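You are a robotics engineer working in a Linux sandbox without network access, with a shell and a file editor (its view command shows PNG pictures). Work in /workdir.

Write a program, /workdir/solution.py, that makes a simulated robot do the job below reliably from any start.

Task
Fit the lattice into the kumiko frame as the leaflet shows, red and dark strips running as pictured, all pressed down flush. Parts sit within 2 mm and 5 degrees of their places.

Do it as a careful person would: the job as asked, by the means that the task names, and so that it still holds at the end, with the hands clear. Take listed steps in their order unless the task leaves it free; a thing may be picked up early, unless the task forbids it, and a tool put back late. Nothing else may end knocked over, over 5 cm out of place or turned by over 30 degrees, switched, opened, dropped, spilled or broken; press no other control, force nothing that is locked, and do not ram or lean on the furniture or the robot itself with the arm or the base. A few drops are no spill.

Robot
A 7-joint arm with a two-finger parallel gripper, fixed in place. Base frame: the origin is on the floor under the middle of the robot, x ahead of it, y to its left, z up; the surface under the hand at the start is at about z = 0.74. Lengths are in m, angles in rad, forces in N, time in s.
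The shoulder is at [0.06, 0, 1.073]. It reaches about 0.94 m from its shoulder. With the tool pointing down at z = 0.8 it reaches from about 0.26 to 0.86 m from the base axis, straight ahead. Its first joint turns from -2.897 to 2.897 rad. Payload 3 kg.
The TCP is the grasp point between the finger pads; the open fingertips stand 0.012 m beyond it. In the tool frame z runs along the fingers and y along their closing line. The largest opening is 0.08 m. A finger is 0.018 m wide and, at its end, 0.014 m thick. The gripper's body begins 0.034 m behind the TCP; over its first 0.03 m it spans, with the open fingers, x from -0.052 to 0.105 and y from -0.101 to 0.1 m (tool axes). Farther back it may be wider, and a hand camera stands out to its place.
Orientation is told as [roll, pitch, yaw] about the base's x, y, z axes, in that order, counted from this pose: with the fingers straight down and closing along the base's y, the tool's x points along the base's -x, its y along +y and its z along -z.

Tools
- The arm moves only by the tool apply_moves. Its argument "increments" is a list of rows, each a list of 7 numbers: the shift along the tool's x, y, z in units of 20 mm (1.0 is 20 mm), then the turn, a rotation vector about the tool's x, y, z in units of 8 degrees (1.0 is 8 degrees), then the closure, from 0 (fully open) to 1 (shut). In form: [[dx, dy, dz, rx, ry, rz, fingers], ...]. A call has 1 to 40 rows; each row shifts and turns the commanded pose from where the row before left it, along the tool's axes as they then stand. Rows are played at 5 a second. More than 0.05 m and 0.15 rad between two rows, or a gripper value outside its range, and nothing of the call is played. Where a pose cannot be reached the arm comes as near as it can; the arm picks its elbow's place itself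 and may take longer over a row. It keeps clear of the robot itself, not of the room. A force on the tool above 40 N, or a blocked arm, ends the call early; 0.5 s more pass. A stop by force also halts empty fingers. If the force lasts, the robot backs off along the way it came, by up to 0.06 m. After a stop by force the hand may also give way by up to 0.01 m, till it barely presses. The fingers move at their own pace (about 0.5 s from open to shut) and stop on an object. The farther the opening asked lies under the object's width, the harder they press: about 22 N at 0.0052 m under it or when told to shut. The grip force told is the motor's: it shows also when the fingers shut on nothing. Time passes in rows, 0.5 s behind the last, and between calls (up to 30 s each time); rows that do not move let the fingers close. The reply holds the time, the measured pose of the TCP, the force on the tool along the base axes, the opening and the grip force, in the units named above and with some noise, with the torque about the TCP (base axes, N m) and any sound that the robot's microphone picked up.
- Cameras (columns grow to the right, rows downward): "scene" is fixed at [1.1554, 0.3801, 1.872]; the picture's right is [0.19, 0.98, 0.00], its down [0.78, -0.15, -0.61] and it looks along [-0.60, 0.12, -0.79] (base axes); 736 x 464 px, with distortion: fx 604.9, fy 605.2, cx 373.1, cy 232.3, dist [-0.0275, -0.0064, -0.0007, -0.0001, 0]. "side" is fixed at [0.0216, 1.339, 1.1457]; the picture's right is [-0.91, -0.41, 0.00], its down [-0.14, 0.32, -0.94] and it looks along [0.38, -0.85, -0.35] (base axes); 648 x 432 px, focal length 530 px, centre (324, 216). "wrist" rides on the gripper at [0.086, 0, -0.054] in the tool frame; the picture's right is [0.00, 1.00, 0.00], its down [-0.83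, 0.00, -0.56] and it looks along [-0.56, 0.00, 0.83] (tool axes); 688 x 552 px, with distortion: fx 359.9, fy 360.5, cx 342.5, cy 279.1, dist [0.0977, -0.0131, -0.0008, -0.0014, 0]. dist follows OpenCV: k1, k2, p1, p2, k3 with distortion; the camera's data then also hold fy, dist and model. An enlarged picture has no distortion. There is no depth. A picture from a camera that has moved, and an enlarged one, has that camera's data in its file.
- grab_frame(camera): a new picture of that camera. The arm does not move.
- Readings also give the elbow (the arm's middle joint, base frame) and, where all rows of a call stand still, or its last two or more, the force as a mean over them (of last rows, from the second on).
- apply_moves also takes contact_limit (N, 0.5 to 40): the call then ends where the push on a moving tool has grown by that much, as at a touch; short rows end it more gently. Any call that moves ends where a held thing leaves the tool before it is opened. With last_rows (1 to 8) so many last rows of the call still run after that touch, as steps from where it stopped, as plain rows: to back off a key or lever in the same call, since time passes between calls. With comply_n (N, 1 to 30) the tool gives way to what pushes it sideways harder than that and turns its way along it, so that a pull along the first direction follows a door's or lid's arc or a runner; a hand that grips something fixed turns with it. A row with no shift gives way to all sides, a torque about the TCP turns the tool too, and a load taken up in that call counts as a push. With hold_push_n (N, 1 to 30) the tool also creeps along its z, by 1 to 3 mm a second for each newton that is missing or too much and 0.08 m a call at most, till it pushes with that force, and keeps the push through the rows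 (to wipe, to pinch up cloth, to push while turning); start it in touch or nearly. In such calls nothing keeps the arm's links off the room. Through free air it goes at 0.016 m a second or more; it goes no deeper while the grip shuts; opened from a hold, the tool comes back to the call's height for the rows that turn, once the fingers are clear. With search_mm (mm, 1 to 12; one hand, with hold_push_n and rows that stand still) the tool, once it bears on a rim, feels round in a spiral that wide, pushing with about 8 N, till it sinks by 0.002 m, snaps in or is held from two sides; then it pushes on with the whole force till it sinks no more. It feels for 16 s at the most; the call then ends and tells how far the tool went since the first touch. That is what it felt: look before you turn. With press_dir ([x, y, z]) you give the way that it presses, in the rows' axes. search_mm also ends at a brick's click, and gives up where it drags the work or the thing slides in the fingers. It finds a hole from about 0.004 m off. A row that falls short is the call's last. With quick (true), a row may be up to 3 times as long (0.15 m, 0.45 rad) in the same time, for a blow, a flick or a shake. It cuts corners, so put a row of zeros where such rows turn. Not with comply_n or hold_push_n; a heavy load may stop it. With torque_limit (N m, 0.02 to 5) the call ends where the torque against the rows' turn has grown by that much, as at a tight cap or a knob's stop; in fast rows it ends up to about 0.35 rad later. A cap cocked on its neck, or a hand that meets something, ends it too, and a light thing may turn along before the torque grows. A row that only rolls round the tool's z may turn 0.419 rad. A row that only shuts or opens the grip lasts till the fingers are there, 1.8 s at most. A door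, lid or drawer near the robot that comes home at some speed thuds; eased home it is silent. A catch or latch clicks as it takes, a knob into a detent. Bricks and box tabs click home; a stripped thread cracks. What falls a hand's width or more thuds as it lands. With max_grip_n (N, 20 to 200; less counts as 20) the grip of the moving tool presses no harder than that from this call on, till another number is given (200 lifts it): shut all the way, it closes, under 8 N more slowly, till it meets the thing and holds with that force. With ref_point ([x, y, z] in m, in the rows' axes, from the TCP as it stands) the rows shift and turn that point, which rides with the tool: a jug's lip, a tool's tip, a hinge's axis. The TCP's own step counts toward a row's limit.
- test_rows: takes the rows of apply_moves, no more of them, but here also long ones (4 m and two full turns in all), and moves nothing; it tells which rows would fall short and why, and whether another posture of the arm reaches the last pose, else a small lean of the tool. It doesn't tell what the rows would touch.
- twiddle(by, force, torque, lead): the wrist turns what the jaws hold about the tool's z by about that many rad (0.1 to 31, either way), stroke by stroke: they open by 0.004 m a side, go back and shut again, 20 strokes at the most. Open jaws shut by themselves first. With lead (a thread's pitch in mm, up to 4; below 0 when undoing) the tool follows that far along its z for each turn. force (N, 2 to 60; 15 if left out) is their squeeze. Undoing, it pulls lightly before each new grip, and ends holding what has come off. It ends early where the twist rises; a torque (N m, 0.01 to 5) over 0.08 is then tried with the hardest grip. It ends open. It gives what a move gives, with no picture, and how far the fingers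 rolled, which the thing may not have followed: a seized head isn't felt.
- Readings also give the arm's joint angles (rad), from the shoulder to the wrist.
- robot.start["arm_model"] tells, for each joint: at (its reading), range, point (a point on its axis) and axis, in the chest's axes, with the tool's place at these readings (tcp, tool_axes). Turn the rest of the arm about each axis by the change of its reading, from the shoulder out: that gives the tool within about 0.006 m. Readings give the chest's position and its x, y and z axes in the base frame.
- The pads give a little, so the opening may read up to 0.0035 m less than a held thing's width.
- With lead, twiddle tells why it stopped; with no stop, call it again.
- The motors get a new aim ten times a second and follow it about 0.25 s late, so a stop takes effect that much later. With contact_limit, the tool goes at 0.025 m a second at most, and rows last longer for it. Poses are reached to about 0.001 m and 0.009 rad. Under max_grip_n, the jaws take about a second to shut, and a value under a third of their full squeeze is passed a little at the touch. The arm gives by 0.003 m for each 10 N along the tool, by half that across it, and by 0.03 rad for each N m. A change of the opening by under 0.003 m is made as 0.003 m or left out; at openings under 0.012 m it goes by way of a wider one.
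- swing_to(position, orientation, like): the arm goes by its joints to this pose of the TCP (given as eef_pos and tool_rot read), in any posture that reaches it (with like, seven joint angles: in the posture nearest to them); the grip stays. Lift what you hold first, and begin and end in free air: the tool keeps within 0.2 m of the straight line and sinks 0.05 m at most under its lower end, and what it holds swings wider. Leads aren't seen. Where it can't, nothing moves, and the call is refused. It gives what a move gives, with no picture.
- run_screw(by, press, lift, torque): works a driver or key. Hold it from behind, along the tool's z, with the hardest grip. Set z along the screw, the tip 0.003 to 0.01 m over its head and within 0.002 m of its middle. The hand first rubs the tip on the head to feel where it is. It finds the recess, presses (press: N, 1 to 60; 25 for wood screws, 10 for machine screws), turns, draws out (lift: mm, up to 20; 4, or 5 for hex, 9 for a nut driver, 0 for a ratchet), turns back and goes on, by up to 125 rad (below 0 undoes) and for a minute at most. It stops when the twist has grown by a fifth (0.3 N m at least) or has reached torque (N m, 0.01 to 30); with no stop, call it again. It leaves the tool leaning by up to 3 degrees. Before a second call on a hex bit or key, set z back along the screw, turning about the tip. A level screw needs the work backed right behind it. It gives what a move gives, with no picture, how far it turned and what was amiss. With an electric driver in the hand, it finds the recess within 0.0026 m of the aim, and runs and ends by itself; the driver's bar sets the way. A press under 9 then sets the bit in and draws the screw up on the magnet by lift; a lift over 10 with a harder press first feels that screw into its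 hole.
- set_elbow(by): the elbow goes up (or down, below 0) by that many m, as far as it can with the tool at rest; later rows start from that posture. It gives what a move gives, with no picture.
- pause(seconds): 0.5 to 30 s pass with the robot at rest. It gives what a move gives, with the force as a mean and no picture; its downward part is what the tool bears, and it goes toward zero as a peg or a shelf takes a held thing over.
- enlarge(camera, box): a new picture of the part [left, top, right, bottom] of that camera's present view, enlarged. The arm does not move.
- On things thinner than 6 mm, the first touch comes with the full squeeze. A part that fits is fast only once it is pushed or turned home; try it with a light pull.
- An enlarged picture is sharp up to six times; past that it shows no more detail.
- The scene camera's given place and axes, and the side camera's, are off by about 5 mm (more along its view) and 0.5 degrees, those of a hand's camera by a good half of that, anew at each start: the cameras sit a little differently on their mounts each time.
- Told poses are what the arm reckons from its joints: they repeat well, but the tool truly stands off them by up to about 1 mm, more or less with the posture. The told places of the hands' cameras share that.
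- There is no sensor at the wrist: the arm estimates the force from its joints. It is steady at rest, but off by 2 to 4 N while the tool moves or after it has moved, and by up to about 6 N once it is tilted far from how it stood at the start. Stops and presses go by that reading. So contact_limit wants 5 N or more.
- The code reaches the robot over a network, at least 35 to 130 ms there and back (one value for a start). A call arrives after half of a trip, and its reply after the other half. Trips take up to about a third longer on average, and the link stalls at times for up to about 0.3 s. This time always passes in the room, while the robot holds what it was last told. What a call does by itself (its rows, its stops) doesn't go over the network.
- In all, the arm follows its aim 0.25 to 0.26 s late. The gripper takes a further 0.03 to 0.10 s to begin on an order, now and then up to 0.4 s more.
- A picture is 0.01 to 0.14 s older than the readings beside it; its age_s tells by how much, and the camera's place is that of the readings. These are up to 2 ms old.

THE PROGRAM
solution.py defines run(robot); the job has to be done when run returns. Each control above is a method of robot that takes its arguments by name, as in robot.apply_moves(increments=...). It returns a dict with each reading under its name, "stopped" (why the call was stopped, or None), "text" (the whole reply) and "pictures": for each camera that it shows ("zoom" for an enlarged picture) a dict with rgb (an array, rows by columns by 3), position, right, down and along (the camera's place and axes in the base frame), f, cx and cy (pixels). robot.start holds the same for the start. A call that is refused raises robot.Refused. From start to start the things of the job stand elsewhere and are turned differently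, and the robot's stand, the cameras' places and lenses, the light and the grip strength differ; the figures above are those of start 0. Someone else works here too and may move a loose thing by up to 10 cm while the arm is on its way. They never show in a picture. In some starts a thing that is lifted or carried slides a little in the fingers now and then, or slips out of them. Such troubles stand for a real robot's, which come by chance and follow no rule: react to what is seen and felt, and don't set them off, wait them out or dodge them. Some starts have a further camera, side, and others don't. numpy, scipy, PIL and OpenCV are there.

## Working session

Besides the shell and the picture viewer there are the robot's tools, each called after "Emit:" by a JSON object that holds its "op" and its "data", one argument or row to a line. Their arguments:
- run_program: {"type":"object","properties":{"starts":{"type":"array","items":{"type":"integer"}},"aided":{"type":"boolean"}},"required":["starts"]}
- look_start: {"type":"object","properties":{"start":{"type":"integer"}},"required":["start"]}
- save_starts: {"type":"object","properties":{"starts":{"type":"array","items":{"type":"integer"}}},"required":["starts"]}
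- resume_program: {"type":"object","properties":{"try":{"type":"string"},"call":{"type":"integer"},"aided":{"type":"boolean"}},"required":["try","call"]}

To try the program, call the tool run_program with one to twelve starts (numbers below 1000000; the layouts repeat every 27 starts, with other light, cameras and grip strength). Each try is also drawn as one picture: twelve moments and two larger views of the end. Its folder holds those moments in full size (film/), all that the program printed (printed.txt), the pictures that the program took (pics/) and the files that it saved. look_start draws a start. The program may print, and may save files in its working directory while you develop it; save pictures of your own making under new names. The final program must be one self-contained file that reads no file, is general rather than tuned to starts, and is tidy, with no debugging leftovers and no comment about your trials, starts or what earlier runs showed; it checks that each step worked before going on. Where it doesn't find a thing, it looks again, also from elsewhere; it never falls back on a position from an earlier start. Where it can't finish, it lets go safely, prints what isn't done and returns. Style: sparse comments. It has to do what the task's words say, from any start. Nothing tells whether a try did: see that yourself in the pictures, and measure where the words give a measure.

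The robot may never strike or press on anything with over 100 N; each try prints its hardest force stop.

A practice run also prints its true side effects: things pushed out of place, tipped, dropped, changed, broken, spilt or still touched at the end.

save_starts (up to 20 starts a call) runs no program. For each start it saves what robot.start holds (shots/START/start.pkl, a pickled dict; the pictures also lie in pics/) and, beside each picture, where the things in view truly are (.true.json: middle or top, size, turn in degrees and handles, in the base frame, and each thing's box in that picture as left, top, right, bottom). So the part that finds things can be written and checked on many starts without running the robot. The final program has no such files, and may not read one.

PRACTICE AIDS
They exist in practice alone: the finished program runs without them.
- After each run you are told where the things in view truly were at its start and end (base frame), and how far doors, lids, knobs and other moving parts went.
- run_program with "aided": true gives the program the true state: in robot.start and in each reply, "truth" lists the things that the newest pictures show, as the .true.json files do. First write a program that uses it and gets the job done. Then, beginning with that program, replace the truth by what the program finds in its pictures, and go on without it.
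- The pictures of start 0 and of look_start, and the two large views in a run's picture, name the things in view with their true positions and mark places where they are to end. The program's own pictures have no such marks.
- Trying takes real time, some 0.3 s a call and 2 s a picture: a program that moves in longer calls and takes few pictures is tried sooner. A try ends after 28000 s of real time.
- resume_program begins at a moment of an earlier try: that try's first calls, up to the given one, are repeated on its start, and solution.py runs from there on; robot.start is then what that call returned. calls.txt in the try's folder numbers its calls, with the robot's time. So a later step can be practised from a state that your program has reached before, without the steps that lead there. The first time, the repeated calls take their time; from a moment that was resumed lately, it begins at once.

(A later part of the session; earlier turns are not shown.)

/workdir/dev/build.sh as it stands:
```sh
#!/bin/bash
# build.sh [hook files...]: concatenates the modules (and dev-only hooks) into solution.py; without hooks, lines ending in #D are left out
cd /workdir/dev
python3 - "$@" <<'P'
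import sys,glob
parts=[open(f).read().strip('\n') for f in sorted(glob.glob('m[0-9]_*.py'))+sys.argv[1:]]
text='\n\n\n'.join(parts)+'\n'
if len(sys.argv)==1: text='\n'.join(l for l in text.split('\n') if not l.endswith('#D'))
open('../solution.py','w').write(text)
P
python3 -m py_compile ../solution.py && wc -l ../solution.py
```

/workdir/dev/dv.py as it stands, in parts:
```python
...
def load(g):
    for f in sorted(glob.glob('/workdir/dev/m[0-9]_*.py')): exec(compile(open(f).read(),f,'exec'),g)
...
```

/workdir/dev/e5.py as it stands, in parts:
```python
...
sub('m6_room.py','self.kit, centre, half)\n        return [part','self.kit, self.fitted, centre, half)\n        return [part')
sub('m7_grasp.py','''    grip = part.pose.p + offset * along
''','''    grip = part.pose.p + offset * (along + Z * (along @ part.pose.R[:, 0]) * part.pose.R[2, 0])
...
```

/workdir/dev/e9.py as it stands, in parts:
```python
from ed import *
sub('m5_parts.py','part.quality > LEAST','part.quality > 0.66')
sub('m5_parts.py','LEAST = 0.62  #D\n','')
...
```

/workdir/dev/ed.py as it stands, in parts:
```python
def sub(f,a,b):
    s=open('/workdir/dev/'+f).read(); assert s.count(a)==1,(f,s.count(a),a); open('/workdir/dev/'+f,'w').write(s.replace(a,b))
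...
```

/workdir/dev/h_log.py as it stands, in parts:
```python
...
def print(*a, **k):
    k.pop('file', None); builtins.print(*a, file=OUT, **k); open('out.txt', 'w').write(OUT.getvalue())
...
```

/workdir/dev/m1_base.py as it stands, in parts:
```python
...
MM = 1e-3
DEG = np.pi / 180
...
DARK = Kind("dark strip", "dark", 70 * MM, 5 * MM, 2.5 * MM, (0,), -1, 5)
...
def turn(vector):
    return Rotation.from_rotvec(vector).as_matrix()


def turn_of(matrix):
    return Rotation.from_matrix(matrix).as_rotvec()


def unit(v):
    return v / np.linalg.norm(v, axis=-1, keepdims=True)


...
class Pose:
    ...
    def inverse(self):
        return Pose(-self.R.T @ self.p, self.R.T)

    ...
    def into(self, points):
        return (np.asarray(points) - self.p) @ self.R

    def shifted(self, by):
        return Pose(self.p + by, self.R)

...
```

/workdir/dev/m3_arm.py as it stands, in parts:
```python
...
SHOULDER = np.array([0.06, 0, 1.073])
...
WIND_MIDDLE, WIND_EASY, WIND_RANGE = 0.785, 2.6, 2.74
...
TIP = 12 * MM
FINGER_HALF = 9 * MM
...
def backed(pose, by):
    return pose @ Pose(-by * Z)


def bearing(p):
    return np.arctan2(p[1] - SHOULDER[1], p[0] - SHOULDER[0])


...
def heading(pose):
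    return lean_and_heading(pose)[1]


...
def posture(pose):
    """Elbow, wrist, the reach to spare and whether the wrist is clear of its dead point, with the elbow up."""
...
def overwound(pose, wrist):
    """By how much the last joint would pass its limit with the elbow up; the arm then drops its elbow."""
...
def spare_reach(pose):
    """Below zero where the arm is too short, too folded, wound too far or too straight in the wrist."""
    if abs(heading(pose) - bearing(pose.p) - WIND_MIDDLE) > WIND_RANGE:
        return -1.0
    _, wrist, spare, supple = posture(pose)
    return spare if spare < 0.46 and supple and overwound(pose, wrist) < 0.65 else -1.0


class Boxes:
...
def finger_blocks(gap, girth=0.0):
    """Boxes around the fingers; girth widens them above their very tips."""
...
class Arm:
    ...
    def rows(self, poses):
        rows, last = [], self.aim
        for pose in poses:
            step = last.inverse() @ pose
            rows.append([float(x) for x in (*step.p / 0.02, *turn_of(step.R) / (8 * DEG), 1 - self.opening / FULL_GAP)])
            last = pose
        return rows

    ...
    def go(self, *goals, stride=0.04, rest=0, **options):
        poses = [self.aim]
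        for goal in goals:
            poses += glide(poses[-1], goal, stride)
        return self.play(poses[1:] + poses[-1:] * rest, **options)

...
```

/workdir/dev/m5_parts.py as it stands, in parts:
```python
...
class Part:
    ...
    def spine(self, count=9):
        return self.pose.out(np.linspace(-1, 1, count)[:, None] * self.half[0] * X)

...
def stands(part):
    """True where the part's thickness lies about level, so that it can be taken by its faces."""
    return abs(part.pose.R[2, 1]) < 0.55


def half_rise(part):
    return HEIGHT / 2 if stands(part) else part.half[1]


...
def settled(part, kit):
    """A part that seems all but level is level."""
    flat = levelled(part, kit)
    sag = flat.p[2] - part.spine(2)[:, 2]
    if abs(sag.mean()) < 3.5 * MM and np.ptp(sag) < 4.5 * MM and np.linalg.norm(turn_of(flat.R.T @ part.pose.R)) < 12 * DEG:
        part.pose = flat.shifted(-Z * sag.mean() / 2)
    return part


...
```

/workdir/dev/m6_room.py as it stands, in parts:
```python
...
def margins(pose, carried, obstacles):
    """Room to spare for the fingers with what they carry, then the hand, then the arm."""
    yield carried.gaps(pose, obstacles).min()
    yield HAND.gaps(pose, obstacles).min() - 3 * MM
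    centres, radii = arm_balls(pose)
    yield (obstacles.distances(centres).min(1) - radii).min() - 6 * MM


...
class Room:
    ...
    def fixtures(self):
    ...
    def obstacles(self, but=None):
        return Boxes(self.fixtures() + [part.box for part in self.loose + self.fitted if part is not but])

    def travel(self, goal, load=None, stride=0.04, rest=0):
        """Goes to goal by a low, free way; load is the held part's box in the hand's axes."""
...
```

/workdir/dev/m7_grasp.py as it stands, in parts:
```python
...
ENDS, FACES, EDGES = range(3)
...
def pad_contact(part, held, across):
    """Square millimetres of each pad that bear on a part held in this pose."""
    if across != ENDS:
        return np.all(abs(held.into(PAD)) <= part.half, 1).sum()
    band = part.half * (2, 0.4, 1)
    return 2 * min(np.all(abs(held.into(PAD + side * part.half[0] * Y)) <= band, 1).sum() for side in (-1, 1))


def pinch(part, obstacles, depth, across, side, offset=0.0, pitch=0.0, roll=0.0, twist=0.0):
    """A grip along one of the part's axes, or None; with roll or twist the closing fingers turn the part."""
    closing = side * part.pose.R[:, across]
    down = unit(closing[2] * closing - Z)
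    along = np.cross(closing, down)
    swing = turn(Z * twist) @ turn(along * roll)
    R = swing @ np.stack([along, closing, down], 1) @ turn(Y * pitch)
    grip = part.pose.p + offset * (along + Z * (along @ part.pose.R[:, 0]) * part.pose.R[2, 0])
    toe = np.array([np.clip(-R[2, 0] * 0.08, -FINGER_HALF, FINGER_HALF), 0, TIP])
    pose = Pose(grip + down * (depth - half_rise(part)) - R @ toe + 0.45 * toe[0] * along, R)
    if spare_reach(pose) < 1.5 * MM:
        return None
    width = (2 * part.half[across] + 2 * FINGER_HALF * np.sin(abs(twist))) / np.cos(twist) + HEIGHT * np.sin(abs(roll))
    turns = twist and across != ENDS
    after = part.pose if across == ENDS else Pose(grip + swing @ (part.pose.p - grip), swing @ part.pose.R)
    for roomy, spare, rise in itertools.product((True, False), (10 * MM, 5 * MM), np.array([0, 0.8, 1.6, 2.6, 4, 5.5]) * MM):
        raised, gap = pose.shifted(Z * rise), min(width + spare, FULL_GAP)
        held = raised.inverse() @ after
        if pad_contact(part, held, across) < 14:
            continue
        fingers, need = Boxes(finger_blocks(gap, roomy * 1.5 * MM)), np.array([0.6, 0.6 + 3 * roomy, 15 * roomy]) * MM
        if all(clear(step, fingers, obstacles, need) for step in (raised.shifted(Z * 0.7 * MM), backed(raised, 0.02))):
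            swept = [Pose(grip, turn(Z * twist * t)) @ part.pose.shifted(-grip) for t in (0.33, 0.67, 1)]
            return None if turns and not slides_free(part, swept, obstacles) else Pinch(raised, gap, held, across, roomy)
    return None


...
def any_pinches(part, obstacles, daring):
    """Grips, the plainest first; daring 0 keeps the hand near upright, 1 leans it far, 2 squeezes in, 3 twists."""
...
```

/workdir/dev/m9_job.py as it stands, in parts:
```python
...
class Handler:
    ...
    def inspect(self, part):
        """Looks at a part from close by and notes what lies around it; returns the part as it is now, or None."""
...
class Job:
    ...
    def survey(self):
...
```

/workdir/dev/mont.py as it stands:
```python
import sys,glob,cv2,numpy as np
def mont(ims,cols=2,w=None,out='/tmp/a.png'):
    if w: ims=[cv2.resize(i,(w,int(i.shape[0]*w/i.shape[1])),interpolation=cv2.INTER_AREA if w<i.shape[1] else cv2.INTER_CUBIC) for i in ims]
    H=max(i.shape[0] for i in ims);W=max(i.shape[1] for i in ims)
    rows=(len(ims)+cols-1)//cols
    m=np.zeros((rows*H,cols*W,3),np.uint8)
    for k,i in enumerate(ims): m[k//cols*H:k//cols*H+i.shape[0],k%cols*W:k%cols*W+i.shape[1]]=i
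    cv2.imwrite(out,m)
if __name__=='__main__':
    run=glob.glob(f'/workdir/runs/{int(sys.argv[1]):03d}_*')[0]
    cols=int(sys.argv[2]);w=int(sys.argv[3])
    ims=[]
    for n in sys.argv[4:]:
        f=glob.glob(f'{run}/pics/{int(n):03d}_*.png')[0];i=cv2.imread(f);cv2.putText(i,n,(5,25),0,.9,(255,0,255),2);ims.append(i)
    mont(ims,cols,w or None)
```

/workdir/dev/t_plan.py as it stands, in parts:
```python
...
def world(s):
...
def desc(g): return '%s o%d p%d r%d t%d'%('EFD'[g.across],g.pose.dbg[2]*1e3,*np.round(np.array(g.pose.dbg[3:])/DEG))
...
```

```bash
cd /workdir/dev; cat t_far2.py t_plan.py rep.sh rep2.sh h_log.py h_run.py; ls ../shots | head -50
```

```text
from t_plan import *
room=world(10)
p=max((p for p in room.loose if p.kind is DARK),key=lambda p:np.linalg.norm((p.pose.p-SHOULDER)[:2]))
room.loose=[p];ob=room.obstacles(but=p);print(room.kit.into(p.spine(2)))
for way in (p.pose.R[:,0],-p.pose.R[:,0]):
  print('way',way@room.kit.R)
  for st in list(draggers(p,way))[16:]:
    if spare_reach(st)>0: print(round(spare_reach(st)*1e3),np.round(np.array(list(margins(st,SHUT,ob)))*1e3),can_move(st,way*.025,ob))
  for far in (.025,.04,.06,.09):
    q=Part(DARK,p.pose.shifted(way*far));print(far,slides_free(p,[q.pose],ob),[desc(g) for g in itertools.islice(any_pinches(q,ob,2),2)])
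from t_parts import *
def world(s):
    T=truth(s);st=start(s)
    room=Room(Arm.__new__(Arm));k=find_kit(View(st['pictures']['scene'],gains=balancing_gains(View(st['pictures']['scene']),(.5,.1),.75)),(.5,.1),.75)
    A=k.p[1]>.2
    c=min([(.403,.566),(.474,.495),(.544,.424)] if A else [(x,y) for x in (.665,.715) for y in (-.015,-.065,-.115)],key=lambda c:np.linalg.norm(k.p[:2]-c))
    room.kit=level((*c,.767),135*DEG if A else -90*DEG);room.leaflet=room.kit@Pose([0,.19,TABLE_Z])
    for t in T:
        if 'leaflet' in t['name']: room.leaflet=level((*t['centre'][:2],.74),t['yaw']*DEG)@Pose([0,-.0945,0])
    for t in T:
        if t['name'] in NAME:
            kind=NAME[t['name']];p=level(t['centre'],t['yaw']*DEG);roll=90*DEG if t['tilt']>45 else 0
            ends=floor_level(room.kit.into(Part(kind,p).spine(2)));pitch=0
            if t['tilt'] not in (0,90):
                pitch=-np.sign(ends[1]-ends[0])*(t['tilt']*DEG if t['tilt']<45 else np.arcsin((t['foot_top_z'][1]-.74-.007)/kind.length))
            room.loose.append(Part(kind,p@Pose(R=turn(Y*pitch)@turn(X*roll))))
    return room
def desc(g): return '%s o%d p%d r%d t%d'%('EFD'[g.across],g.pose.dbg[2]*1e3,*np.round(np.array(g.pose.dbg[3:])/DEG))
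if __name__=='__main__':
  for s in map(int,sys.argv[1:]) if sys.argv[1:] else range(27):
    room=world(s);t0=time.time();out=[]
    for kind in KINDS:
      todo=[p for p in room.loose if p.kind is kind]
      for p in sorted(todo,key=lambda p:not square_pinches(p,room.obstacles(but=p))):
        ob=room.obstacles(but=p)
        if not square_pinches(p,ob):
            g=next(any_pinches(p,ob,1),None);u,v,_=room.kit.into(p.pose.p)
            if g is None or abs(g.pose.dbg[3])>.4 or abs(g.pose.dbg[4])>.3:
                sh=next(shoves(room,p),None) if g is None else None
                g2=next(any_pinches(p,ob,3),None) if g is None else None
                out.append(f"{kind.name[:4]} t{p.tilt/DEG:.0f} u{u:.2f} v{v:.2f} r{np.linalg.norm((p.pose.p-SHOULDER)[:2]):.2f}: "+(desc(g) if g else 'none')+(' %s %s'%('DRAG' if sh.on_top else 'shove',np.round(sh.shift@room.kit.R*1e3)[:2]) if sh else '')+(' daring '+desc(g2)+('' if g2.roomy else ' tight') if g2 else ''))
        room.loose.remove(p)
    if out: print(s,'%.0fs'%(time.time()-t0),' | '.join(out))
#!/bin/bash
# rep.sh RUN [lines]: unusual lines of each try
for f in /workdir/runs/$1*/out.txt; do echo "== $(basename $(dirname $f)) inserts $(grep -c '^  insert' $f)"
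grep -v "as much as was asked\|^   press 15 -\?0\.[0-7]\|^  inspect.*tilt [0-3] q 0.[6-9]\|^   shows\|^  rest.*q \(0.[7-9].\|1.00\) 0.[5-9]\|^  insert.* -\?[0-8]\.[0-9]* *\] force 10 " $f | cut -c1-130 | head -${2:-25}; done
#!/bin/bash
# rep2.sh RUN START: compact log
grep -v "as much as was asked\|^   press 15 -\?0\.[0-7]\|^  inspect.*tilt [0-3] q 0.[6-9]\|^   shows\|^  rest.*q \(0.[7-9].\|1.00\) 0.[5-9]\|^  insert.* -\?[0-8]\.[0-9]* *\] force 10 \|^rim\|^    0\.\|^   at\|way: dropped" /workdir/runs/$1_start$2/out.txt | sed 's/leaflet \[.*\]//; s/Trying again/TA/; s/  */ /g; s/\([0-9]\)\. /\1 /g; s/\.\]/]/g; s/stopped in row//; s/the force on the tool passed its limit at/force/' | cut -c1-110 | tr '\n' ';' | sed 's/DROP/\nDROP/g'; echo
import pickle, time, traceback
np.set_printoptions(suppress=True, linewidth=200, precision=3)
LOG = []
_framed = Arm.framed
def framed(self, picture):
    view = _framed(self, picture)
    view.n = len(LOG)
    LOG.append(dict(pic={k: v for k, v in picture.items() if k != 'rgb'}, png=cv2.imencode('.png', picture['rgb'])[1], tcp=(self.tcp.p, self.tcp.R), gap=self.gap, mount=self.mount.copy()))
    return view
Arm.framed = framed
def save_log(**more):
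    pickle.dump(dict(views=LOG, **more), open('log.pkl', 'wb'))
def pr(p): return (p.p, p.R)

CALLS = [0]
_read = Arm.read
def read(self, reply):
    CALLS[0] += 1; self.reply = reply
    _read(self, reply)
    if reply.get('stopped') and 'as much as was asked' not in reply['stopped']:
        print('   STOP', reply['stopped'][:60], [f.name for f in traceback.extract_stack()[-6:-2]])
Arm.read = read
import builtins, io
OUT = io.StringIO()
def print(*a, **k):
    k.pop('file', None); builtins.print(*a, file=OUT, **k); open('out.txt', 'w').write(OUT.getvalue())
TRACK = []
_read2 = Arm.read
def read2(self, reply):
    _read2(self, reply); TRACK.append((self.tcp.p, self.tcp.R, reply.get('elbow'), reply.get('joint angles'), np.array(reply['force']), len(LOG)))
Arm.read = read2
_run = run
_init = Job.__init__
def init(self, robot):
    global JOB
    _init(self, robot); JOB = self
Job.__init__ = init
def run(robot):
    try:
        _run(robot)
    except Exception:
        print(traceback.format_exc())
    print('END', CALLS, JOB.arm.reply.get('clock'))
    save_log(kit=pr(JOB.room.kit or Pose()), leaflet=pr(JOB.room.leaflet or Pose()), mount=JOB.arm.mount, gains=JOB.arm.gains, track=TRACK)
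0
1
10
11
12
13
14
15
16
17
18
19
2
20
21
22
23
24
25
26
3
4
5
6
7
8
9
```

```bash
cd /workdir/dev; ./build.sh h_log.py h_run.py; python3 t_far2.py; python3 t_plan.py 10; python3 - <<'P'
import json
T=json.load(open('/workdir/shots/10/pics/000_scene.true.json'))
T=T if isinstance(T,list) else T.get('things',T)
for t in T: print({k:v for k,v in t.items() if k in('name','centre','yaw','tilt','size')})
P
```

```text
2046 ../solution.py
[[ 0.264  0.18  -0.025]
 [ 0.334  0.188 -0.025]]
way [0.993 0.122 0.   ]
11 [  4. -29.  49.] False
11 [ 4. -4. 49.] False
8 [  3. -25.  52.] False
8 [  3. -25.  52.] False
7 [  4. -25.  56.] False
7 [  4. -12.  50.] False
7 [  4. -25.  50.] False
6 [  4. -26.  54.] False
6 [  4. -26.  54.] False
6 [  4. -26.  54.] False
5 [  4. -29.  53.] False
5 [ 4.  2. 53.] False
3 [  3. -25.  56.] False
3 [  3. -25.  56.] False
2 [  4. -25.  59.] False
2 [  4. -12.  54.] False
2 [  4. -25.  54.] False
1 [  4. -26.  58.] False
1 [  4. -26.  59.] False
1 [  4. -26.  59.] False
0.025 True []
0.04 True []
0.06 True []
0.09 True []
way [-0.993 -0.122  0.   ]
1 [  4. -20.  61.] False
1 [  4. -20.  61.] False
12 [  4. -14.  65.] False
12 [  4. -14.  65.] False
8 [  4. -12.  67.] False
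8 [  4. -12.  67.] False
8 [  4. -10.  68.] False
8 [  4. -21.  64.] False
8 [  4. -21.  64.] False
6 [  4. -12.  68.] False
6 [  4. -12.  69.] False
6 [  4. -12.  69.] False
17 [  3. -13.  65.] False
17 [  3. -12.  65.] False
14 [  4. -12.  67.] False
14 [  4. -12.  67.] False
13 [  4. -10.  68.] False
13 [  4. -22.  62.] False
13 [  4. -22.  62.] False
12 [  4. -12.  66.] False
12 [  4. -12.  67.] False
12 [  4. -12.  67.] False
23 [  3. -29.  41.] False
23 [ 3. -6. 41.] False
20 [  3. -25.  45.] False
20 [  3. -25.  45.] False
20 [  4. -25.  47.] False
20 [  4. -12.  43.] False
20 [  4. -25.  43.] False
19 [  4. -26.  46.] False
19 [  4. -26.  47.] False
19 [  4. -26.  47.] False
28 [  2. -29.  39.] False
28 [ 2. -4. 39.] False
25 [  3. -25.  43.] False
25 [  3. -25.  43.] False
25 [  4. -25.  45.] False
25 [  4. -12.  42.] False
25 [  4. -25.  42.] False
24 [  4. -26.  44.] False
24 [  4. -26.  45.] False
24 [  4. -26.  45.] False
0.025 False []
0.04 False []
0.06 False []
0.09 False []
10 6s dark t90 u0.30 v0.18 r0.87: none
{'name': 'long lattice bar', 'centre': [0.787, 0.19, 0.756], 'size': [0.186, 0.006, 0.015], 'yaw': -89.0, 'tilt': 0}
{'name': 'short lattice bar', 'centre': [0.787, -0.32, 0.756], 'size': [0.172, 0.006, 0.015], 'yaw': -91.0, 'tilt': 0}
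{'name': 'long lattice bar', 'centre': [0.745, 0.19, 0.756], 'size': [0.186, 0.006, 0.015], 'yaw': -92.0, 'tilt': 0}
{'name': 'short lattice bar', 'centre': [0.745, -0.32, 0.756], 'size': [0.172, 0.006, 0.015], 'yaw': -89.0, 'tilt': 0}
{'name': 'red padauk strip', 'centre': [0.823, 0.106, 0.756], 'size': [0.07, 0.005, 0.015], 'yaw': 98.0, 'tilt': 0}
{'name': 'dark walnut strip', 'centre': [0.666, -0.228, 0.756], 'size': [0.07, 0.005, 0.015], 'yaw': -86.0, 'tilt': 0}
{'name': 'red padauk strip', 'centre': [0.69, 0.235, 0.756], 'size': [0.07, 0.005, 0.015], 'yaw': -96.0, 'tilt': 0}
{'name': 'dark walnut strip', 'centre': [0.849, -0.364, 0.742], 'size': [0.07, 0.005, 0.015], 'yaw': -83.0, 'tilt': 90}
{'name': 'red padauk strip', 'centre': [0.503, -0.09, 0.747], 'size': [0.07, 0.005, 0.015], 'yaw': 96.0, 'tilt': 0}
{'name': 'dark walnut strip', 'centre': [0.533, -0.392, 0.756], 'size': [0.07, 0.005, 0.015], 'yaw': 179.0, 'tilt': 0}
{'name': 'red padauk strip', 'centre': [0.542, 0.207, 0.756], 'size': [0.07, 0.005, 0.015], 'yaw': 103.0, 'tilt': 0}
{'name': 'dark walnut strip', 'centre': [0.677, -0.354, 0.756], 'size': [0.07, 0.005, 0.015], 'yaw': 27.0, 'tilt': 0}
{'name': 'red padauk strip', 'centre': [0.699, 0.314, 0.756], 'size': [0.07, 0.005, 0.015], 'yaw': 157.0, 'tilt': 0}
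{'name': 'dark walnut strip', 'centre': [0.549, -0.304, 0.756], 'size': [0.07, 0.005, 0.015], 'yaw': 26.0, 'tilt': 0}
{'name': 'oak kumiko frame', 'centre': [0.665, -0.065, 0.758], 'size': [0.21, 0.194, 0.018], 'yaw': -90.0, 'tilt': 0}
{'name': 'kumiko kit board', 'centre': [0.675, -0.065, 0.748], 'size': [0.8, 0.32, 0.017], 'yaw': -90.0, 'tilt': 0}
```

Emit:
{"op": "look_start", "data": {
  "start": 10
}}

```text
clock: 0.0
eef_pos: [0.441, -0.2529, 1.0144]
tool_rot: [0.0, 0.0, 0.0]
force: [0.0, 0.0, 0.0]
wrist_torque: [0.0, 0.0, 0.0]
finger_gap: 0.08
gripper_force: 0.0
joint angles: [0.375, -0.333, -0.939, 2.438, -0.335, 0.934, -0.332]
elbow: [0.0311, -0.0831, 1.388]
chest position: [0.0001, -0.0, 1.0729]
chest axes: [[1.0, -0.0004, 0.0], [0.0004, 1.0, 0.0], [0.0, 0.0, 1.0]]
pictures: runs/032_start10/pics/000_scene.png, runs/032_start10/pics/000_wrist.png, runs/032_start10/pics/000_side.png
```

View /workdir/runs/032_start10/pics/000_scene.png

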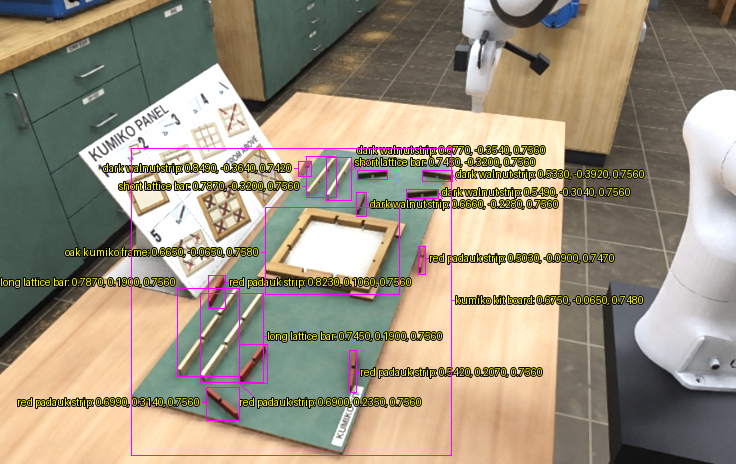

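View /workdir/runs/032_start10/pics/000_side.png

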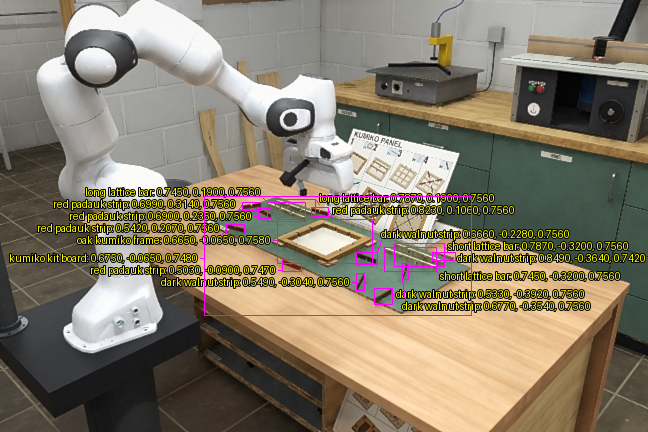

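```bash
cd /workdir/dev; cat > t_far3.py <<'P'
from t_plan import *
room=world(10)
p=max((p for p in room.loose if p.kind is DARK),key=lambda p:np.linalg.norm((p.pose.p-SHOULDER)[:2]))
room.loose=[p];ob=room.obstacles(but=p);print(room.kit.into(p.spine(2)), room.kit.into(room.leaflet.p), (room.leaflet.yaw-room.kit.yaw)/DEG)
def scan(part):
  out=[]
  for side,offset,pitch,twist in itertools.product((1,-1),np.array([0,3,-3,6,-6])*MM,np.arange(-54,55,4)*DEG,np.array([0,-5,5,-10,10])*DEG):
    closing=side*part.pose.R[:,0];down=unit(closing[2]*closing-Z);along=np.cross(closing,down)
    R=turn(Z*twist)@np.stack([along,closing,down],1)@turn(Y*pitch)
    grip=part.pose.p+offset*along
    toe=np.array([np.clip(-R[2,0]*.08,-FINGER_HALF,FINGER_HALF),0,TIP])
    pose=Pose(grip+down*(part.kind.thick-half_rise(part))-R@toe+.45*toe[0]*along,R)
    r=spare_reach(pose)
    if r<-.02: continue
    for rise in (0,.8,1.6,2.6):
      q=pose.shifted(Z*rise*MM);c=pad_contact(part,q.inverse()@part.pose,ENDS)
      m=np.array(list(margins(q.shifted(Z*.7*MM),Boxes(finger_blocks(.078)),ob)))*1e3
      out.append((min(r*1e3-1.5,m[0]-.6,m[1]-.6,m[2],(c-14)/3),side,offset*1e3,round(pitch/DEG),round(twist/DEG),rise,round(r*1e3,1),c,np.round(m,1)))
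  out.sort(key=lambda o:-o[0]);return out
for du,dv,dy in ((0,0,0),(-.015,0,0),(-.03,0,0),(-.03,0,-7),(-.04,0,0),(-.03,.004,-7)):
  q=Part(DARK,Pose(p.pose.p+room.kit.R@(du,dv,0),turn(Z*dy*DEG)@p.pose.R));print(du,dv,dy,np.round(room.kit.into(q.spine(2))[:,:2]*1e3).tolist())
  for o in scan(q)[:3]: print('   ',*[np.round(x,1) for x in o])
P
python3 t_far3.py
```

```text
[[ 0.264  0.18  -0.025]
 [ 0.334  0.188 -0.025]] [ 0.     0.19  -0.027] 0.0
0 0 0 [[264.0, 180.0], [334.0, 188.0]]
    -0.4 1 3.0 34 -10 0 5.8 18 [ 0.2  1.7 56. ]
    -1.0 1 3.0 30 -10 0 0.5 18 [ 0.2  6.  60.7]
    -1.0 1 3.0 30 -10 0.8 0.5 12 [ 1.   6.8 61.5]
-0.015 0 0 [[249.0, 180.0], [319.0, 188.0]]
    -0.4 1 3.0 34 -10 0 11.5 18 [ 0.2  1.7 56. ]
    -0.4 1 3.0 30 -10 0 6.5 18 [ 0.2  6.  60.7]
    -0.7 1 3.0 30 -10 0.8 6.5 12 [ 1.   6.8 61.5]
-0.03 0 0 [[234.0, 180.0], [304.0, 188.0]]
    -0.4 1 3.0 26 -10 0 5.6 18 [ 0.2  9.7 64.8]
    -0.4 1 3.0 34 -10 0 16.9 18 [ 0.2  1.7 56. ]
    -0.4 1 3.0 30 -10 0 12.3 18 [ 0.2  6.  60.7]
-0.03 0 -7 [[234.0, 184.0], [304.0, 184.0]]
    0.4 1 3.0 26 -5 0.8 6.4 16 [ 1.   7.1 65.6]
    0.4 1 3.0 30 -5 0.8 13.2 16 [ 1.   6.8 61.5]
    0.0 1 0.0 26 -5 0.8 9.0 14 [ 1.   9.7 65.6]
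-0.04 0 0 [[224.0, 180.0], [294.0, 188.0]]
    -1.6 -1 0.0 -22 0 0 -0.1 30 [-0.6 -0.7 64.9]
    -1.6 -1 0.0 -22 0 0.8 -0.1 18 [-0.2  0.1 65.3]
    -1.6 -1 0.0 -22 0 1.6 -0.1 10 [ 0.2  0.9 65.6]
-0.03 0.004 -7 [[234.0, 188.0], [304.0, 188.0]]
    0.4 1 3.0 30 -5 0.8 9.8 16 [ 1.   6.8 61.5]
    0.3 1 3.0 26 -5 0.8 3.0 16 [ 0.9  3.6 65.4]
    0.0 1 0.0 26 -5 0.8 5.5 14 [ 1.   6.2 65.6]
```

```bash
cd /workdir/dev; cat h_hard.py; cat ed.py; python3 - <<'P'
from ed import *
sub('m7_grasp.py','np.array([0, 0.8, 1.6, 2.6, 4, 5.5]) * MM','np.array([0, 0.45, 0.9, 1.6, 2.6, 4, 5.5]) * MM')
P
./build.sh h_log.py h_run.py; python3 t_plan.py 10; cat > t_far4.py <<'P'
from t_plan import *
room=world(10)
p=max((p for p in room.loose if p.kind is DARK),key=lambda p:np.linalg.norm((p.pose.p-SHOULDER)[:2]))
room.loose=[p];ob=room.obstacles(but=p)
rng=np.random.default_rng(0)
for i in range(8):
    q=Part(DARK,Pose(p.pose.p+rng.normal(0,1,3)*(.7e-3,.7e-3,.3e-3)*(i>0),turn(Z*rng.normal(0,.7)*DEG*(i>0))@p.pose.R))
    print([desc(g)+(' R' if g.roomy else ' T')+' %.0f'%pad_contact(q,g.held,0) for g in any_pinches(q,ob,3)])
P
python3 t_far4.py
```

```text
def build(self):
    self.survey()
    room, handler = self.room, self.handler
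    hard = [p for p in room.loose if p.quality > 0.5 and not (stands(p) and any(any_pinches(p, room.obstacles(but=p), 0)))]
    print('hard', [(p.kind.name, np.round(room.kit.into(p.pose.p) * 1e3)[:2].tolist()) for p in hard])
    for target in hard:
        where = [target.pose.p]
        handler.choose = lambda kind: min((p for p in room.loose if p.kind is kind), key=lambda p: np.linalg.norm(p.pose.p - where[0]))
        for attempt in range(4):
            try:
                handler.fetch(target.kind)
                print('FETCHED', target.kind.name, attempt, CALLS, len(LOG))
                handler.set_down()
                break
            except (Trouble, self.arm.robot.Refused) as trouble:
                print(f"Trying again: {trouble}.", CALLS, len(LOG))
                self.put_away()
                self.survey()
    self.todo = []
Job.build = build
def sub(f,a,b):
    s=open('/workdir/dev/'+f).read(); assert s.count(a)==1,(f,s.count(a),a); open('/workdir/dev/'+f,'w').write(s.replace(a,b))
def between(f,a,b,new):
    s=open('/workdir/dev/'+f).read(); assert s.count(a)==1,(f,s.count(a),a); i=s.index(a); j=s.index(b,i+1) if b else len(s); open('/workdir/dev/'+f,'w').write(s[:i]+new+s[j:])
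2046 ../solution.py
10 4s dark t90 u0.30 v0.18 r0.87: none daring E o3 p35 r0 t-10 tight
['E o3 p35 r0 t-10 T 14']
[]
[]
['E o3 p30 r0 t-10 R 14']
[]
[]
[]
[]
```

```bash
cd /workdir/dev; python3 - <<'P'
from ed import *
sub('m7_grasp.py','np.array([0, 0.45, 0.9, 1.6, 2.6, 4, 5.5]) * MM','np.array([0, 0.8, 1.6, 2.6, 4, 5.5]) * MM')
P
./build.sh h_log.py h_run.py; cat > t_far4.py <<'P'
from t_plan import *
room=world(10)
p=max((p for p in room.loose if p.kind is DARK),key=lambda p:np.linalg.norm((p.pose.p-SHOULDER)[:2]))
p.pose.p[2]=.7425
room.loose=[p];ob=room.obstacles(but=p)
part=p
for twist in (0,-5,-10):
  for pitch in (30,33,36,39):
    row=[]
    for offset in (-1.5,0,1.5,3,4.5):
      closing=part.pose.R[:,0];down=unit(closing[2]*closing-Z);along=np.cross(closing,down)
      R=turn(Z*twist*DEG)@np.stack([along,closing,down],1)@turn(Y*pitch*DEG)
      grip=part.pose.p+offset*MM*along
      toe=np.array([np.clip(-R[2,0]*.08,-FINGER_HALF,FINGER_HALF),0,TIP])
      pose=Pose(grip+down*(part.kind.thick-half_rise(part))-R@toe+.45*toe[0]*along,R)
      m=np.array(list(margins(pose.shifted(Z*.7*MM),Boxes(finger_blocks(.08)),Boxes(room.fixtures()[1:]))))*1e3
      row.append('r%4.1f c%2d f%4.1f h%4.1f'%(spare_reach(pose)*1e3,pad_contact(part,pose.inverse()@part.pose,ENDS),m[0],m[1]))
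    print(twist,pitch,' | '.join(row))
P
python3 t_far4.py
```

```text
2046 ../solution.py
0 30 r-1000.0 c24 f-2.5 h 6.5 | r-1000.0 c24 f-1.2 h 6.5 | r-1000.0 c24 f 0.1 h 6.5 | r-1000.0 c24 f 1.4 h 6.5 | r-1000.0 c24 f 2.7 h 6.5
0 33 r-1000.0 c24 f-2.9 h 3.3 | r-1000.0 c24 f-1.6 h 3.3 | r-1000.0 c24 f-0.4 h 3.3 | r-1000.0 c24 f 0.9 h 3.3 | r-1000.0 c24 f 2.1 h 3.3
0 36 r-1000.0 c22 f-3.3 h 0.1 | r-1000.0 c22 f-2.1 h 0.1 | r-1000.0 c22 f-0.9 h 0.1 | r-1000.0 c22 f 0.3 h 0.1 | r-1000.0 c22 f 1.5 h 0.1
0 39 r-1000.0 c18 f-3.7 h-3.2 | r-1000.0 c18 f-2.6 h-3.2 | r-1000.0 c18 f-1.4 h-3.2 | r-1000.0 c18 f-0.2 h-3.2 | r-1000.0 c18 f 0.9 h-3.2
-5 30 r-1000.0 c12 f 1.6 h 6.5 | r-1000.0 c20 f 2.9 h 6.5 | r-1000.0 c24 f 4.2 h 6.5 | r-1000.0 c24 f 5.4 h 6.5 | r-1000.0 c22 f 6.7 h 6.5
-5 33 r-1000.0 c12 f 1.0 h 3.3 | r-1000.0 c20 f 2.3 h 3.3 | r-1000.0 c24 f 3.5 h 3.3 | r-1000.0 c24 f 4.8 h 3.3 | r-1000.0 c22 f 6.0 h 3.3
-5 36 r-1000.0 c10 f 0.5 h 0.1 | r-1000.0 c16 f 1.7 h 0.1 | r-1000.0 c22 f 2.9 h 0.1 | r-1000.0 c22 f 4.1 h 0.1 | r-1000.0 c22 f 5.3 h 0.1
-5 39 r-1000.0 c 8 f-0.1 h-3.2 | r-1000.0 c12 f 1.1 h-3.2 | r-1000.0 c18 f 2.2 h-3.2 | r-1000.0 c18 f 3.4 h-3.2 | r-1000.0 c18 f 4.5 h-3.2
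-10 30 r 4.0 c 2 f 0.8 h 6.5 | r 2.8 c 6 f 2.1 h 6.5 | r 1.7 c12 f 3.3 h 6.5 | r 0.6 c18 f 4.6 h 6.5 | r-0.5 c12 f 5.9 h 6.5
-10 33 r 8.0 c 2 f 0.2 h 3.3 | r 6.9 c 4 f 1.5 h 3.3 | r 5.8 c12 f 2.7 h 3.3 | r 4.7 c18 f 4.0 h 3.3 | r 3.7 c12 f 5.2 h 3.3
-10 36 r10.8 c 0 f-0.3 h 0.1 | r 9.8 c 2 f 0.9 h 0.1 | r 8.8 c 8 f 2.1 h 0.1 | r 7.8 c16 f 3.3 h 0.1 | r 6.8 c12 f 4.5 h 0.1
-10 39 r-1000.0 c 0 f-0.8 h-3.2 | r-1000.0 c 2 f 0.3 h-3.2 | r-1000.0 c 8 f 1.5 h-3.2 | r-1000.0 c12 f 2.7 h-3.2 | r-1000.0 c 8 f 3.8 h-3.2
```

```bash
cd /workdir/dev; python3 - <<'P'
from ed import *
sub('m7_grasp.py','if pad_contact(part, held, across) < 14:','if pad_contact(part, held, across) < (14 if roomy else 10):')
sub('m5_parts.py','part.pose = flat.shifted(-Z * sag.mean() / 2)','part.pose = flat.shifted(-Z * sag.mean() / 2) if stands(part) else flat')
P
./build.sh h_log.py h_run.py; cat > t_far4.py <<'P'
from t_plan import *
room=world(10)
p=max((p for p in room.loose if p.kind is DARK),key=lambda p:np.linalg.norm((p.pose.p-SHOULDER)[:2]))
room.loose=[p];ob=room.obstacles(but=p);p.pose.p[2]=.7425
rng=np.random.default_rng(0)
for i in range(10):
    q=Part(DARK,Pose(p.pose.p+rng.normal(0,1,3)*(1e-3,1e-3,0)*(i>0),turn(Z*rng.normal(0,1)*DEG*(i>0))@p.pose.R))
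    print([desc(g)+(' R' if g.roomy else ' T')+' %.0f'%pad_contact(q,g.held,0) for g in any_pinches(q,ob,3)])
P
python3 t_far4.py; ./build.sh h_log.py h_hard.py h_run.py
```

```text
2046 ../solution.py
['E o3 p35 r0 t-10 T 16']
[]
['E o3 p35 r0 t-10 T 16']
['E o3 p30 r0 t-10 T 18', 'E o3 p35 r0 t-10 T 16']
[]
[]
['E o3 p35 r0 t-10 T 16']
['E o3 p35 r0 t-10 T 16']
[]
[]
2068 ../solution.py
```

Emit:
{"op": "run_program", "data": {
  "starts": [10],
  "aided": true
}}

```text
start 10: the program ran to its end; ended at 315 s after 170 calls; force stops 0; side effects: none; picture: runs/033_start10/film.png
truly, at the start (base frame, m): long lattice bar middle [0.787, 0.19, 0.756], turned -89.0 degrees; short lattice bar middle [0.787, -0.32, 0.756], turned -91.0 degrees; long lattice bar middle [0.745, 0.19, 0.756], turned -92.0 degrees; short lattice bar middle [0.745, -0.32, 0.756], turned -89.0 degrees; red padauk strip middle [0.823, 0.106, 0.756], turned 98.0 degrees; dark walnut strip middle [0.666, -0.228, 0.756], turned -86.0 degrees; red padauk strip middle [0.69, 0.235, 0.756], turned -96.0 degrees; dark walnut strip middle [0.849, -0.364, 0.742], turned -83.0 degrees; red padauk strip middle [0.503, -0.09, 0.747], turned 96.0 degrees; dark walnut strip middle [0.533, -0.392, 0.756], turned 179.0 degrees; red padauk strip middle [0.542, 0.207, 0.756], turned 103.0 degrees; dark walnut strip middle [0.677, -0.354, 0.756], turned 27.0 degrees; red padauk strip middle [0.699, 0.314, 0.756], turned 157.0 degrees; dark walnut strip middle [0.549, -0.304, 0.756], turned 26.0 degrees; oak kumiko frame middle [0.665, -0.065, 0.758], turned -90.0 degrees; kumiko kit board middle [0.675, -0.065, 0.748], turned -90.0 degrees
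truly, at the end (base frame, m): long lattice bar middle [0.787, 0.19, 0.756], turned -89.0 degrees; short lattice bar middle [0.787, -0.32, 0.756], turned -91.0 degrees; long lattice bar middle [0.745, 0.19, 0.756], turned -92.0 degrees; short lattice bar middle [0.745, -0.32, 0.756], turned -89.0 degrees; red padauk strip middle [0.823, 0.106, 0.756], turned 98.0 degrees; dark walnut strip middle [0.666, -0.228, 0.756], turned -86.0 degrees; red padauk strip middle [0.69, 0.235, 0.756], turned -96.0 degrees; dark walnut strip middle [0.849, -0.364, 0.742], turned -83.0 degrees; red padauk strip middle [0.503, -0.09, 0.747], turned 96.0 degrees; dark walnut strip middle [0.533, -0.392, 0.756], turned 179.0 degrees; red padauk strip middle [0.542, 0.207, 0.756], turned 103.0 degrees; dark walnut strip middle [0.677, -0.354, 0.756], turned 27.0 degrees; red padauk strip middle [0.699, 0.314, 0.756], turned 157.0 degrees; dark walnut strip middle [0.549, -0.304, 0.756], turned 26.0 degrees; oak kumiko frame middle [0.665, -0.065, 0.758], turned -90.0 degrees; kumiko kit board middle [0.675, -0.065, 0.748], turned -90.0 degrees
```

```bash
cd /workdir/dev; cut -c1-170 ../runs/033_start10/out.txt | head -50; cat dv.py t_show.py
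```

```text
rim -0.21 0.9806094182825484 [-3.604  0.61   0.013 -1.923 -3.456 -1.564]
    0.9792243767313019 [-3.624  0.459  0.189 -2.147 -3.388 -1.558]
survey [2, 2, 5, 5] leaflet [ 20. 191. -27.] 12
hard [('dark strip', [299.0, 183.0])]
  inspect dark strip [299. 184. -25.] tilt 90 q 0.80 15
Trying again: no way to grip a dark strip. [31] 15
survey [2, 2, 5, 5] leaflet [ 23. 189. -27.] 25
  inspect dark strip [299. 184. -25.] tilt 90 q 0.64 28
Trying again: no way to grip a dark strip. [52] 28
survey [2, 2, 4, 6] leaflet [ 23. 189. -27.] 38
  inspect dark strip [299. 184. -25.] tilt 90 q 0.75 41
Trying again: no way to grip a dark strip. [74] 41
survey [2, 2, 4, 6] leaflet [ 26. 189. -27.] 51
  inspect dark strip [299. 184. -25.] tilt 90 q 0.76 54
Trying again: no way to grip a dark strip. [92] 54
survey [2, 2, 5, 5] leaflet [ 23. 188. -27.] 64
The lattice is fitted and pressed flush.
END [106] 315.3
import sys,glob,json,pickle,os,re,time
import numpy as np,cv2
np.set_printoptions(suppress=True,linewidth=200,precision=3)
sys.path.insert(0,'/workdir/dev')
from mont import mont
def load(g):
    for f in sorted(glob.glob('/workdir/dev/m[0-9]_*.py')): exec(compile(open(f).read(),f,'exec'),g)
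def start(s): return pickle.load(open(f'/workdir/shots/{s}/start.pkl','rb'))
def truth(s):
    T={}
    for f in glob.glob(f'/workdir/shots/{s%27}/pics/*.true.json'):
        for t in json.load(open(f))['things']: T[(t['name'],tuple(t['centre']))]=t
    return list(T.values())
def rundir(n): return glob.glob(f'/workdir/runs/{n:03d}_*')[0]
def pic(run,n,cam='*'):
    f=glob.glob(f'{rundir(run)}/pics/{n:03d}_{cam}.png')[0]
    p=json.load(open(f[:-3]+'json'));p['rgb']=cv2.imread(f)[:,:,::-1].copy();return p
def loadlog(g,n,s):
    L=pickle.load(open(f'/workdir/runs/{n:03d}_start{s}/log.pkl','rb'))
    a=g['Arm'].__new__(g['Arm']);V=[]
    for e in L['views']:
        a.mount=L.get('mount',e['mount']);a.tcp=g['Pose'](*e['tcp']);a.gap=e['gap'];a.gains=L.get('gains',np.ones(3))
        p=dict(e['pic']);p['rgb']=cv2.imdecode(e['png'],1);v=a.framed(p);v.gap=a.gap;v.tag=e.get('tag');V.append(v)
    return L,V,a
from dv import *
load(globals())
r,s=map(int,sys.argv[1].split(':'));L,V,a=loadlog(globals(),r,s)
ims=[V[int(i)].rgb[:,:,::-1] for i in sys.argv[2:]]
w=int(os.environ.get('W',400));n=int(os.environ.get('N',4))
ims=[cv2.resize(i,(w,w*552//688),interpolation=cv2.INTER_AREA) for i in ims]
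for i,k in zip(ims,sys.argv[2:]): cv2.putText(i,k,(5,20),0,.6,(0,0,255),2)
while len(ims)%n: ims.append(ims[0]*0)
if os.path.exists('/tmp/a.png'): os.remove('/tmp/a.png')
cv2.imwrite('/tmp/a.png',np.vstack([np.hstack(ims[i:i+n]) for i in range(0,len(ims),n)]))
```

```bash
cd /workdir/dev; cat > h_probe.py <<'P'
def build(self):
    self.survey()
    room, arm = self.room, self.arm
    part = max(room.loose, key=lambda p: np.linalg.norm((p.pose.p - SHOULDER)[:2]))
    part = self.handler.inspect(part)
    print('part', room.kit.into(part.spine(2)) * 1e3, (part.pose.yaw - room.kit.yaw) / DEG)
    closing = part.pose.R[:, 0] * np.sign(part.pose.R[:, 0] @ room.kit.R[:, 0]); down = -Z; along = np.cross(closing, down)
    first = True
    for twist, pitch in ((-12, 33), (-8, 33), (-5, 33), (-2, 33), (0, 33), (0, 36), (-5, 36), (-5, 30)):
        R = turn(Z * twist * DEG) @ np.stack([along, closing, down], 1) @ turn(Y * pitch * DEG)
        toe = np.array([np.clip(-R[2, 0] * .08, -FINGER_HALF, FINGER_HALF), 0, TIP])
        pose = Pose(part.pose.p + 2 * MM * along + down * 2.5 * MM - R @ toe + .45 * toe[0] * along, R)
        up = pose.shifted(Z * 0.012)
        if first: room.travel(backed(up, 0.02)); first = False
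        arm.go(up, rest=2, stride=0.005)
        _, wrist, spare, supple = posture(pose)
        print(twist, pitch, 'wind %.2f over %.2f spare %.1f' % (heading(pose) - bearing(pose.p) - WIND_MIDDLE, overwound(pose, wrist), spare * 1e3), supple, 'err', np.round((arm.tcp.p - up.p) * 1e3, 1), np.round(turn_of(arm.tcp.R @ up.R.T) / DEG, 1), np.round(arm.reply['joint angles'], 2), arm.stopped)
        print('    ', arm.robot.test_rows(increments=arm.rows([pose]))['text'][:200].replace('\n', ' '))
    arm.robot.grab_frame(camera='side'); arm.robot.grab_frame(camera='scene')
    arm.go(backed(arm.aim, 0.05))
    self.todo = []
Job.build = build
P
./build.sh h_log.py h_probe.py h_run.py
```

```text
2070 ../solution.py
```

Emit:
{"op": "run_program", "data": {
  "starts": [10],
  "aided": true
}}

```text
start 10: the program ran to its end; ended at 116 s after 69 calls; force stops 0; side effects: none; picture: runs/034_start10/film.png
truly, at the start (base frame, m): long lattice bar middle [0.787, 0.19, 0.756], turned -89.0 degrees; short lattice bar middle [0.787, -0.32, 0.756], turned -91.0 degrees; long lattice bar middle [0.745, 0.19, 0.756], turned -92.0 degrees; short lattice bar middle [0.745, -0.32, 0.756], turned -89.0 degrees; red padauk strip middle [0.823, 0.106, 0.756], turned 98.0 degrees; dark walnut strip middle [0.666, -0.228, 0.756], turned -86.0 degrees; red padauk strip middle [0.69, 0.235, 0.756], turned -96.0 degrees; dark walnut strip middle [0.849, -0.364, 0.742], turned -83.0 degrees; red padauk strip middle [0.503, -0.09, 0.747], turned 96.0 degrees; dark walnut strip middle [0.533, -0.392, 0.756], turned 179.0 degrees; red padauk strip middle [0.542, 0.207, 0.756], turned 103.0 degrees; dark walnut strip middle [0.677, -0.354, 0.756], turned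 27.0 degrees; red padauk strip middle [0.699, 0.314, 0.756], turned 157.0 degrees; dark walnut strip middle [0.549, -0.304, 0.756], turned 26.0 degrees; oak kumiko frame middle [0.665, -0.065, 0.758], turned -90.0 degrees; kumiko kit board middle [0.675, -0.065, 0.748], turned -90.0 degrees
truly, at the end (base frame, m): long lattice bar middle [0.787, 0.19, 0.756], turned -89.0 degrees; short lattice bar middle [0.787, -0.32, 0.756], turned -91.0 degrees; long lattice bar middle [0.745, 0.19, 0.756], turned -92.0 degrees; short lattice bar middle [0.745, -0.32, 0.756], turned -89.0 degrees; red padauk strip middle [0.823, 0.106, 0.756], turned 98.0 degrees; dark walnut strip middle [0.666, -0.228, 0.756], turned -86.0 degrees; red padauk strip middle [0.69, 0.235, 0.756], turned -96.0 degrees; dark walnut strip middle [0.878, -0.446, 0.742], turned -84.0 degrees; red padauk strip middle [0.503, -0.09, 0.747], turned 96.0 degrees; dark walnut strip middle [0.533, -0.392, 0.756], turned 179.0 degrees; red padauk strip middle [0.542, 0.207, 0.756], turned 103.0 degrees; dark walnut strip middle [0.677, -0.354, 0.756], turned 27.0 degrees; red padauk strip middle [0.699, 0.314, 0.756], turned 157.0 degrees; dark walnut strip middle [0.549, -0.304, 0.756], turned 26.0 degrees; kumiko leaflet middle [0.95, -0.089, 0.873], turned -91.0 degrees; kumiko kit board middle [0.675, -0.065, 0.748], turned -90.0 degrees
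```

```bash
cd /workdir/dev; cut -c1-200 ../runs/034_start10/out.txt | tail -22; ls ../runs/034_start10/pics | tail -4
```

```text
survey [2, 2, 5, 5] leaflet [ 22. 189. -27.] 12
  inspect dark strip [299. 184. -25.] tilt 90 q 0.81 15
part [[264.427 179.624 -24.5  ]
 [333.897 188.222 -24.5  ]] 7.055355490746252
-12 33 wind 2.70 over 0.45 spare 5.6 True err [-1.5 -0.2 -1.5] [ 0.2  0.1 -0. ] [-0.64  1.42  0.39  0.8  -0.18  0.44 -3.59] None
     every row is in reach
-8 33 wind 2.77 over 0.55 spare 3.8 True err [-1.  -0.2 -1. ] [ 0.1  0.1 -0.1] [-0.67  1.44  0.47  0.76 -0.23  0.49 -3.66] None
     every row is in reach
-5 33 wind 2.83 over 0.61 spare 2.3 True err [-1.2 -0.5 -1.6] [ 0.2  0.3 -0. ] [-0.74  1.52  0.66  0.7  -0.46  0.56 -3.66] None
     every row is in reach
-2 33 wind 2.88 over 0.66 spare 0.6 True err [-0.7 -0.1 -1.4] [-0.   0.2  0.1] [-0.81  1.65  1.02  0.62 -0.87  0.67 -3.65] None
     every row is in reach
0 33 wind 2.91 over 0.67 spare -0.4 True err [-2.9  0.7 -0.7] [-0.2  0.3 -0. ] [-0.85  1.71  1.23  0.63 -1.1   0.74 -3.65] None
     would fall short: row 1 (row 1: joint 2, 7 at its end (1 is at the shoulder); short by 0.013 m and 0.0 rad; no clear posture reaches the last pose from here)
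0 36 wind 2.91 over 0.81 spare 2.5 True err [-1.7  0.7 -0.7] [-0.2  0.2  0.1] [-0.9   1.72  1.24  0.7  -1.11  0.67 -3.65] None
     would fall short: row 1 (row 1: joint 2, 7 at its end (1 is at the shoulder); short by 0.012 m and 0.0 rad; another posture of the arm reaches the last pose)
-5 36 wind 2.83 over 0.73 spare 5.4 True err [-1.3 -0.7 -1.6] [ 0.1  0.2 -0. ] [-0.88  1.66  1.09  0.74 -1.02  0.58 -3.52] None
     every row is in reach
-5 30 wind 2.83 over 0.50 spare -1.8 True err [-1.8 -0.5 -1.2] [-0.1 -0.  -0.1] [-0.77  1.67  1.08  0.54 -0.97  0.74 -3.57] None
     every row is in reach
The lattice is fitted and pressed flush.
END [44] 116.4
082_side.json
082_side.png
083_scene.json
083_scene.png
```

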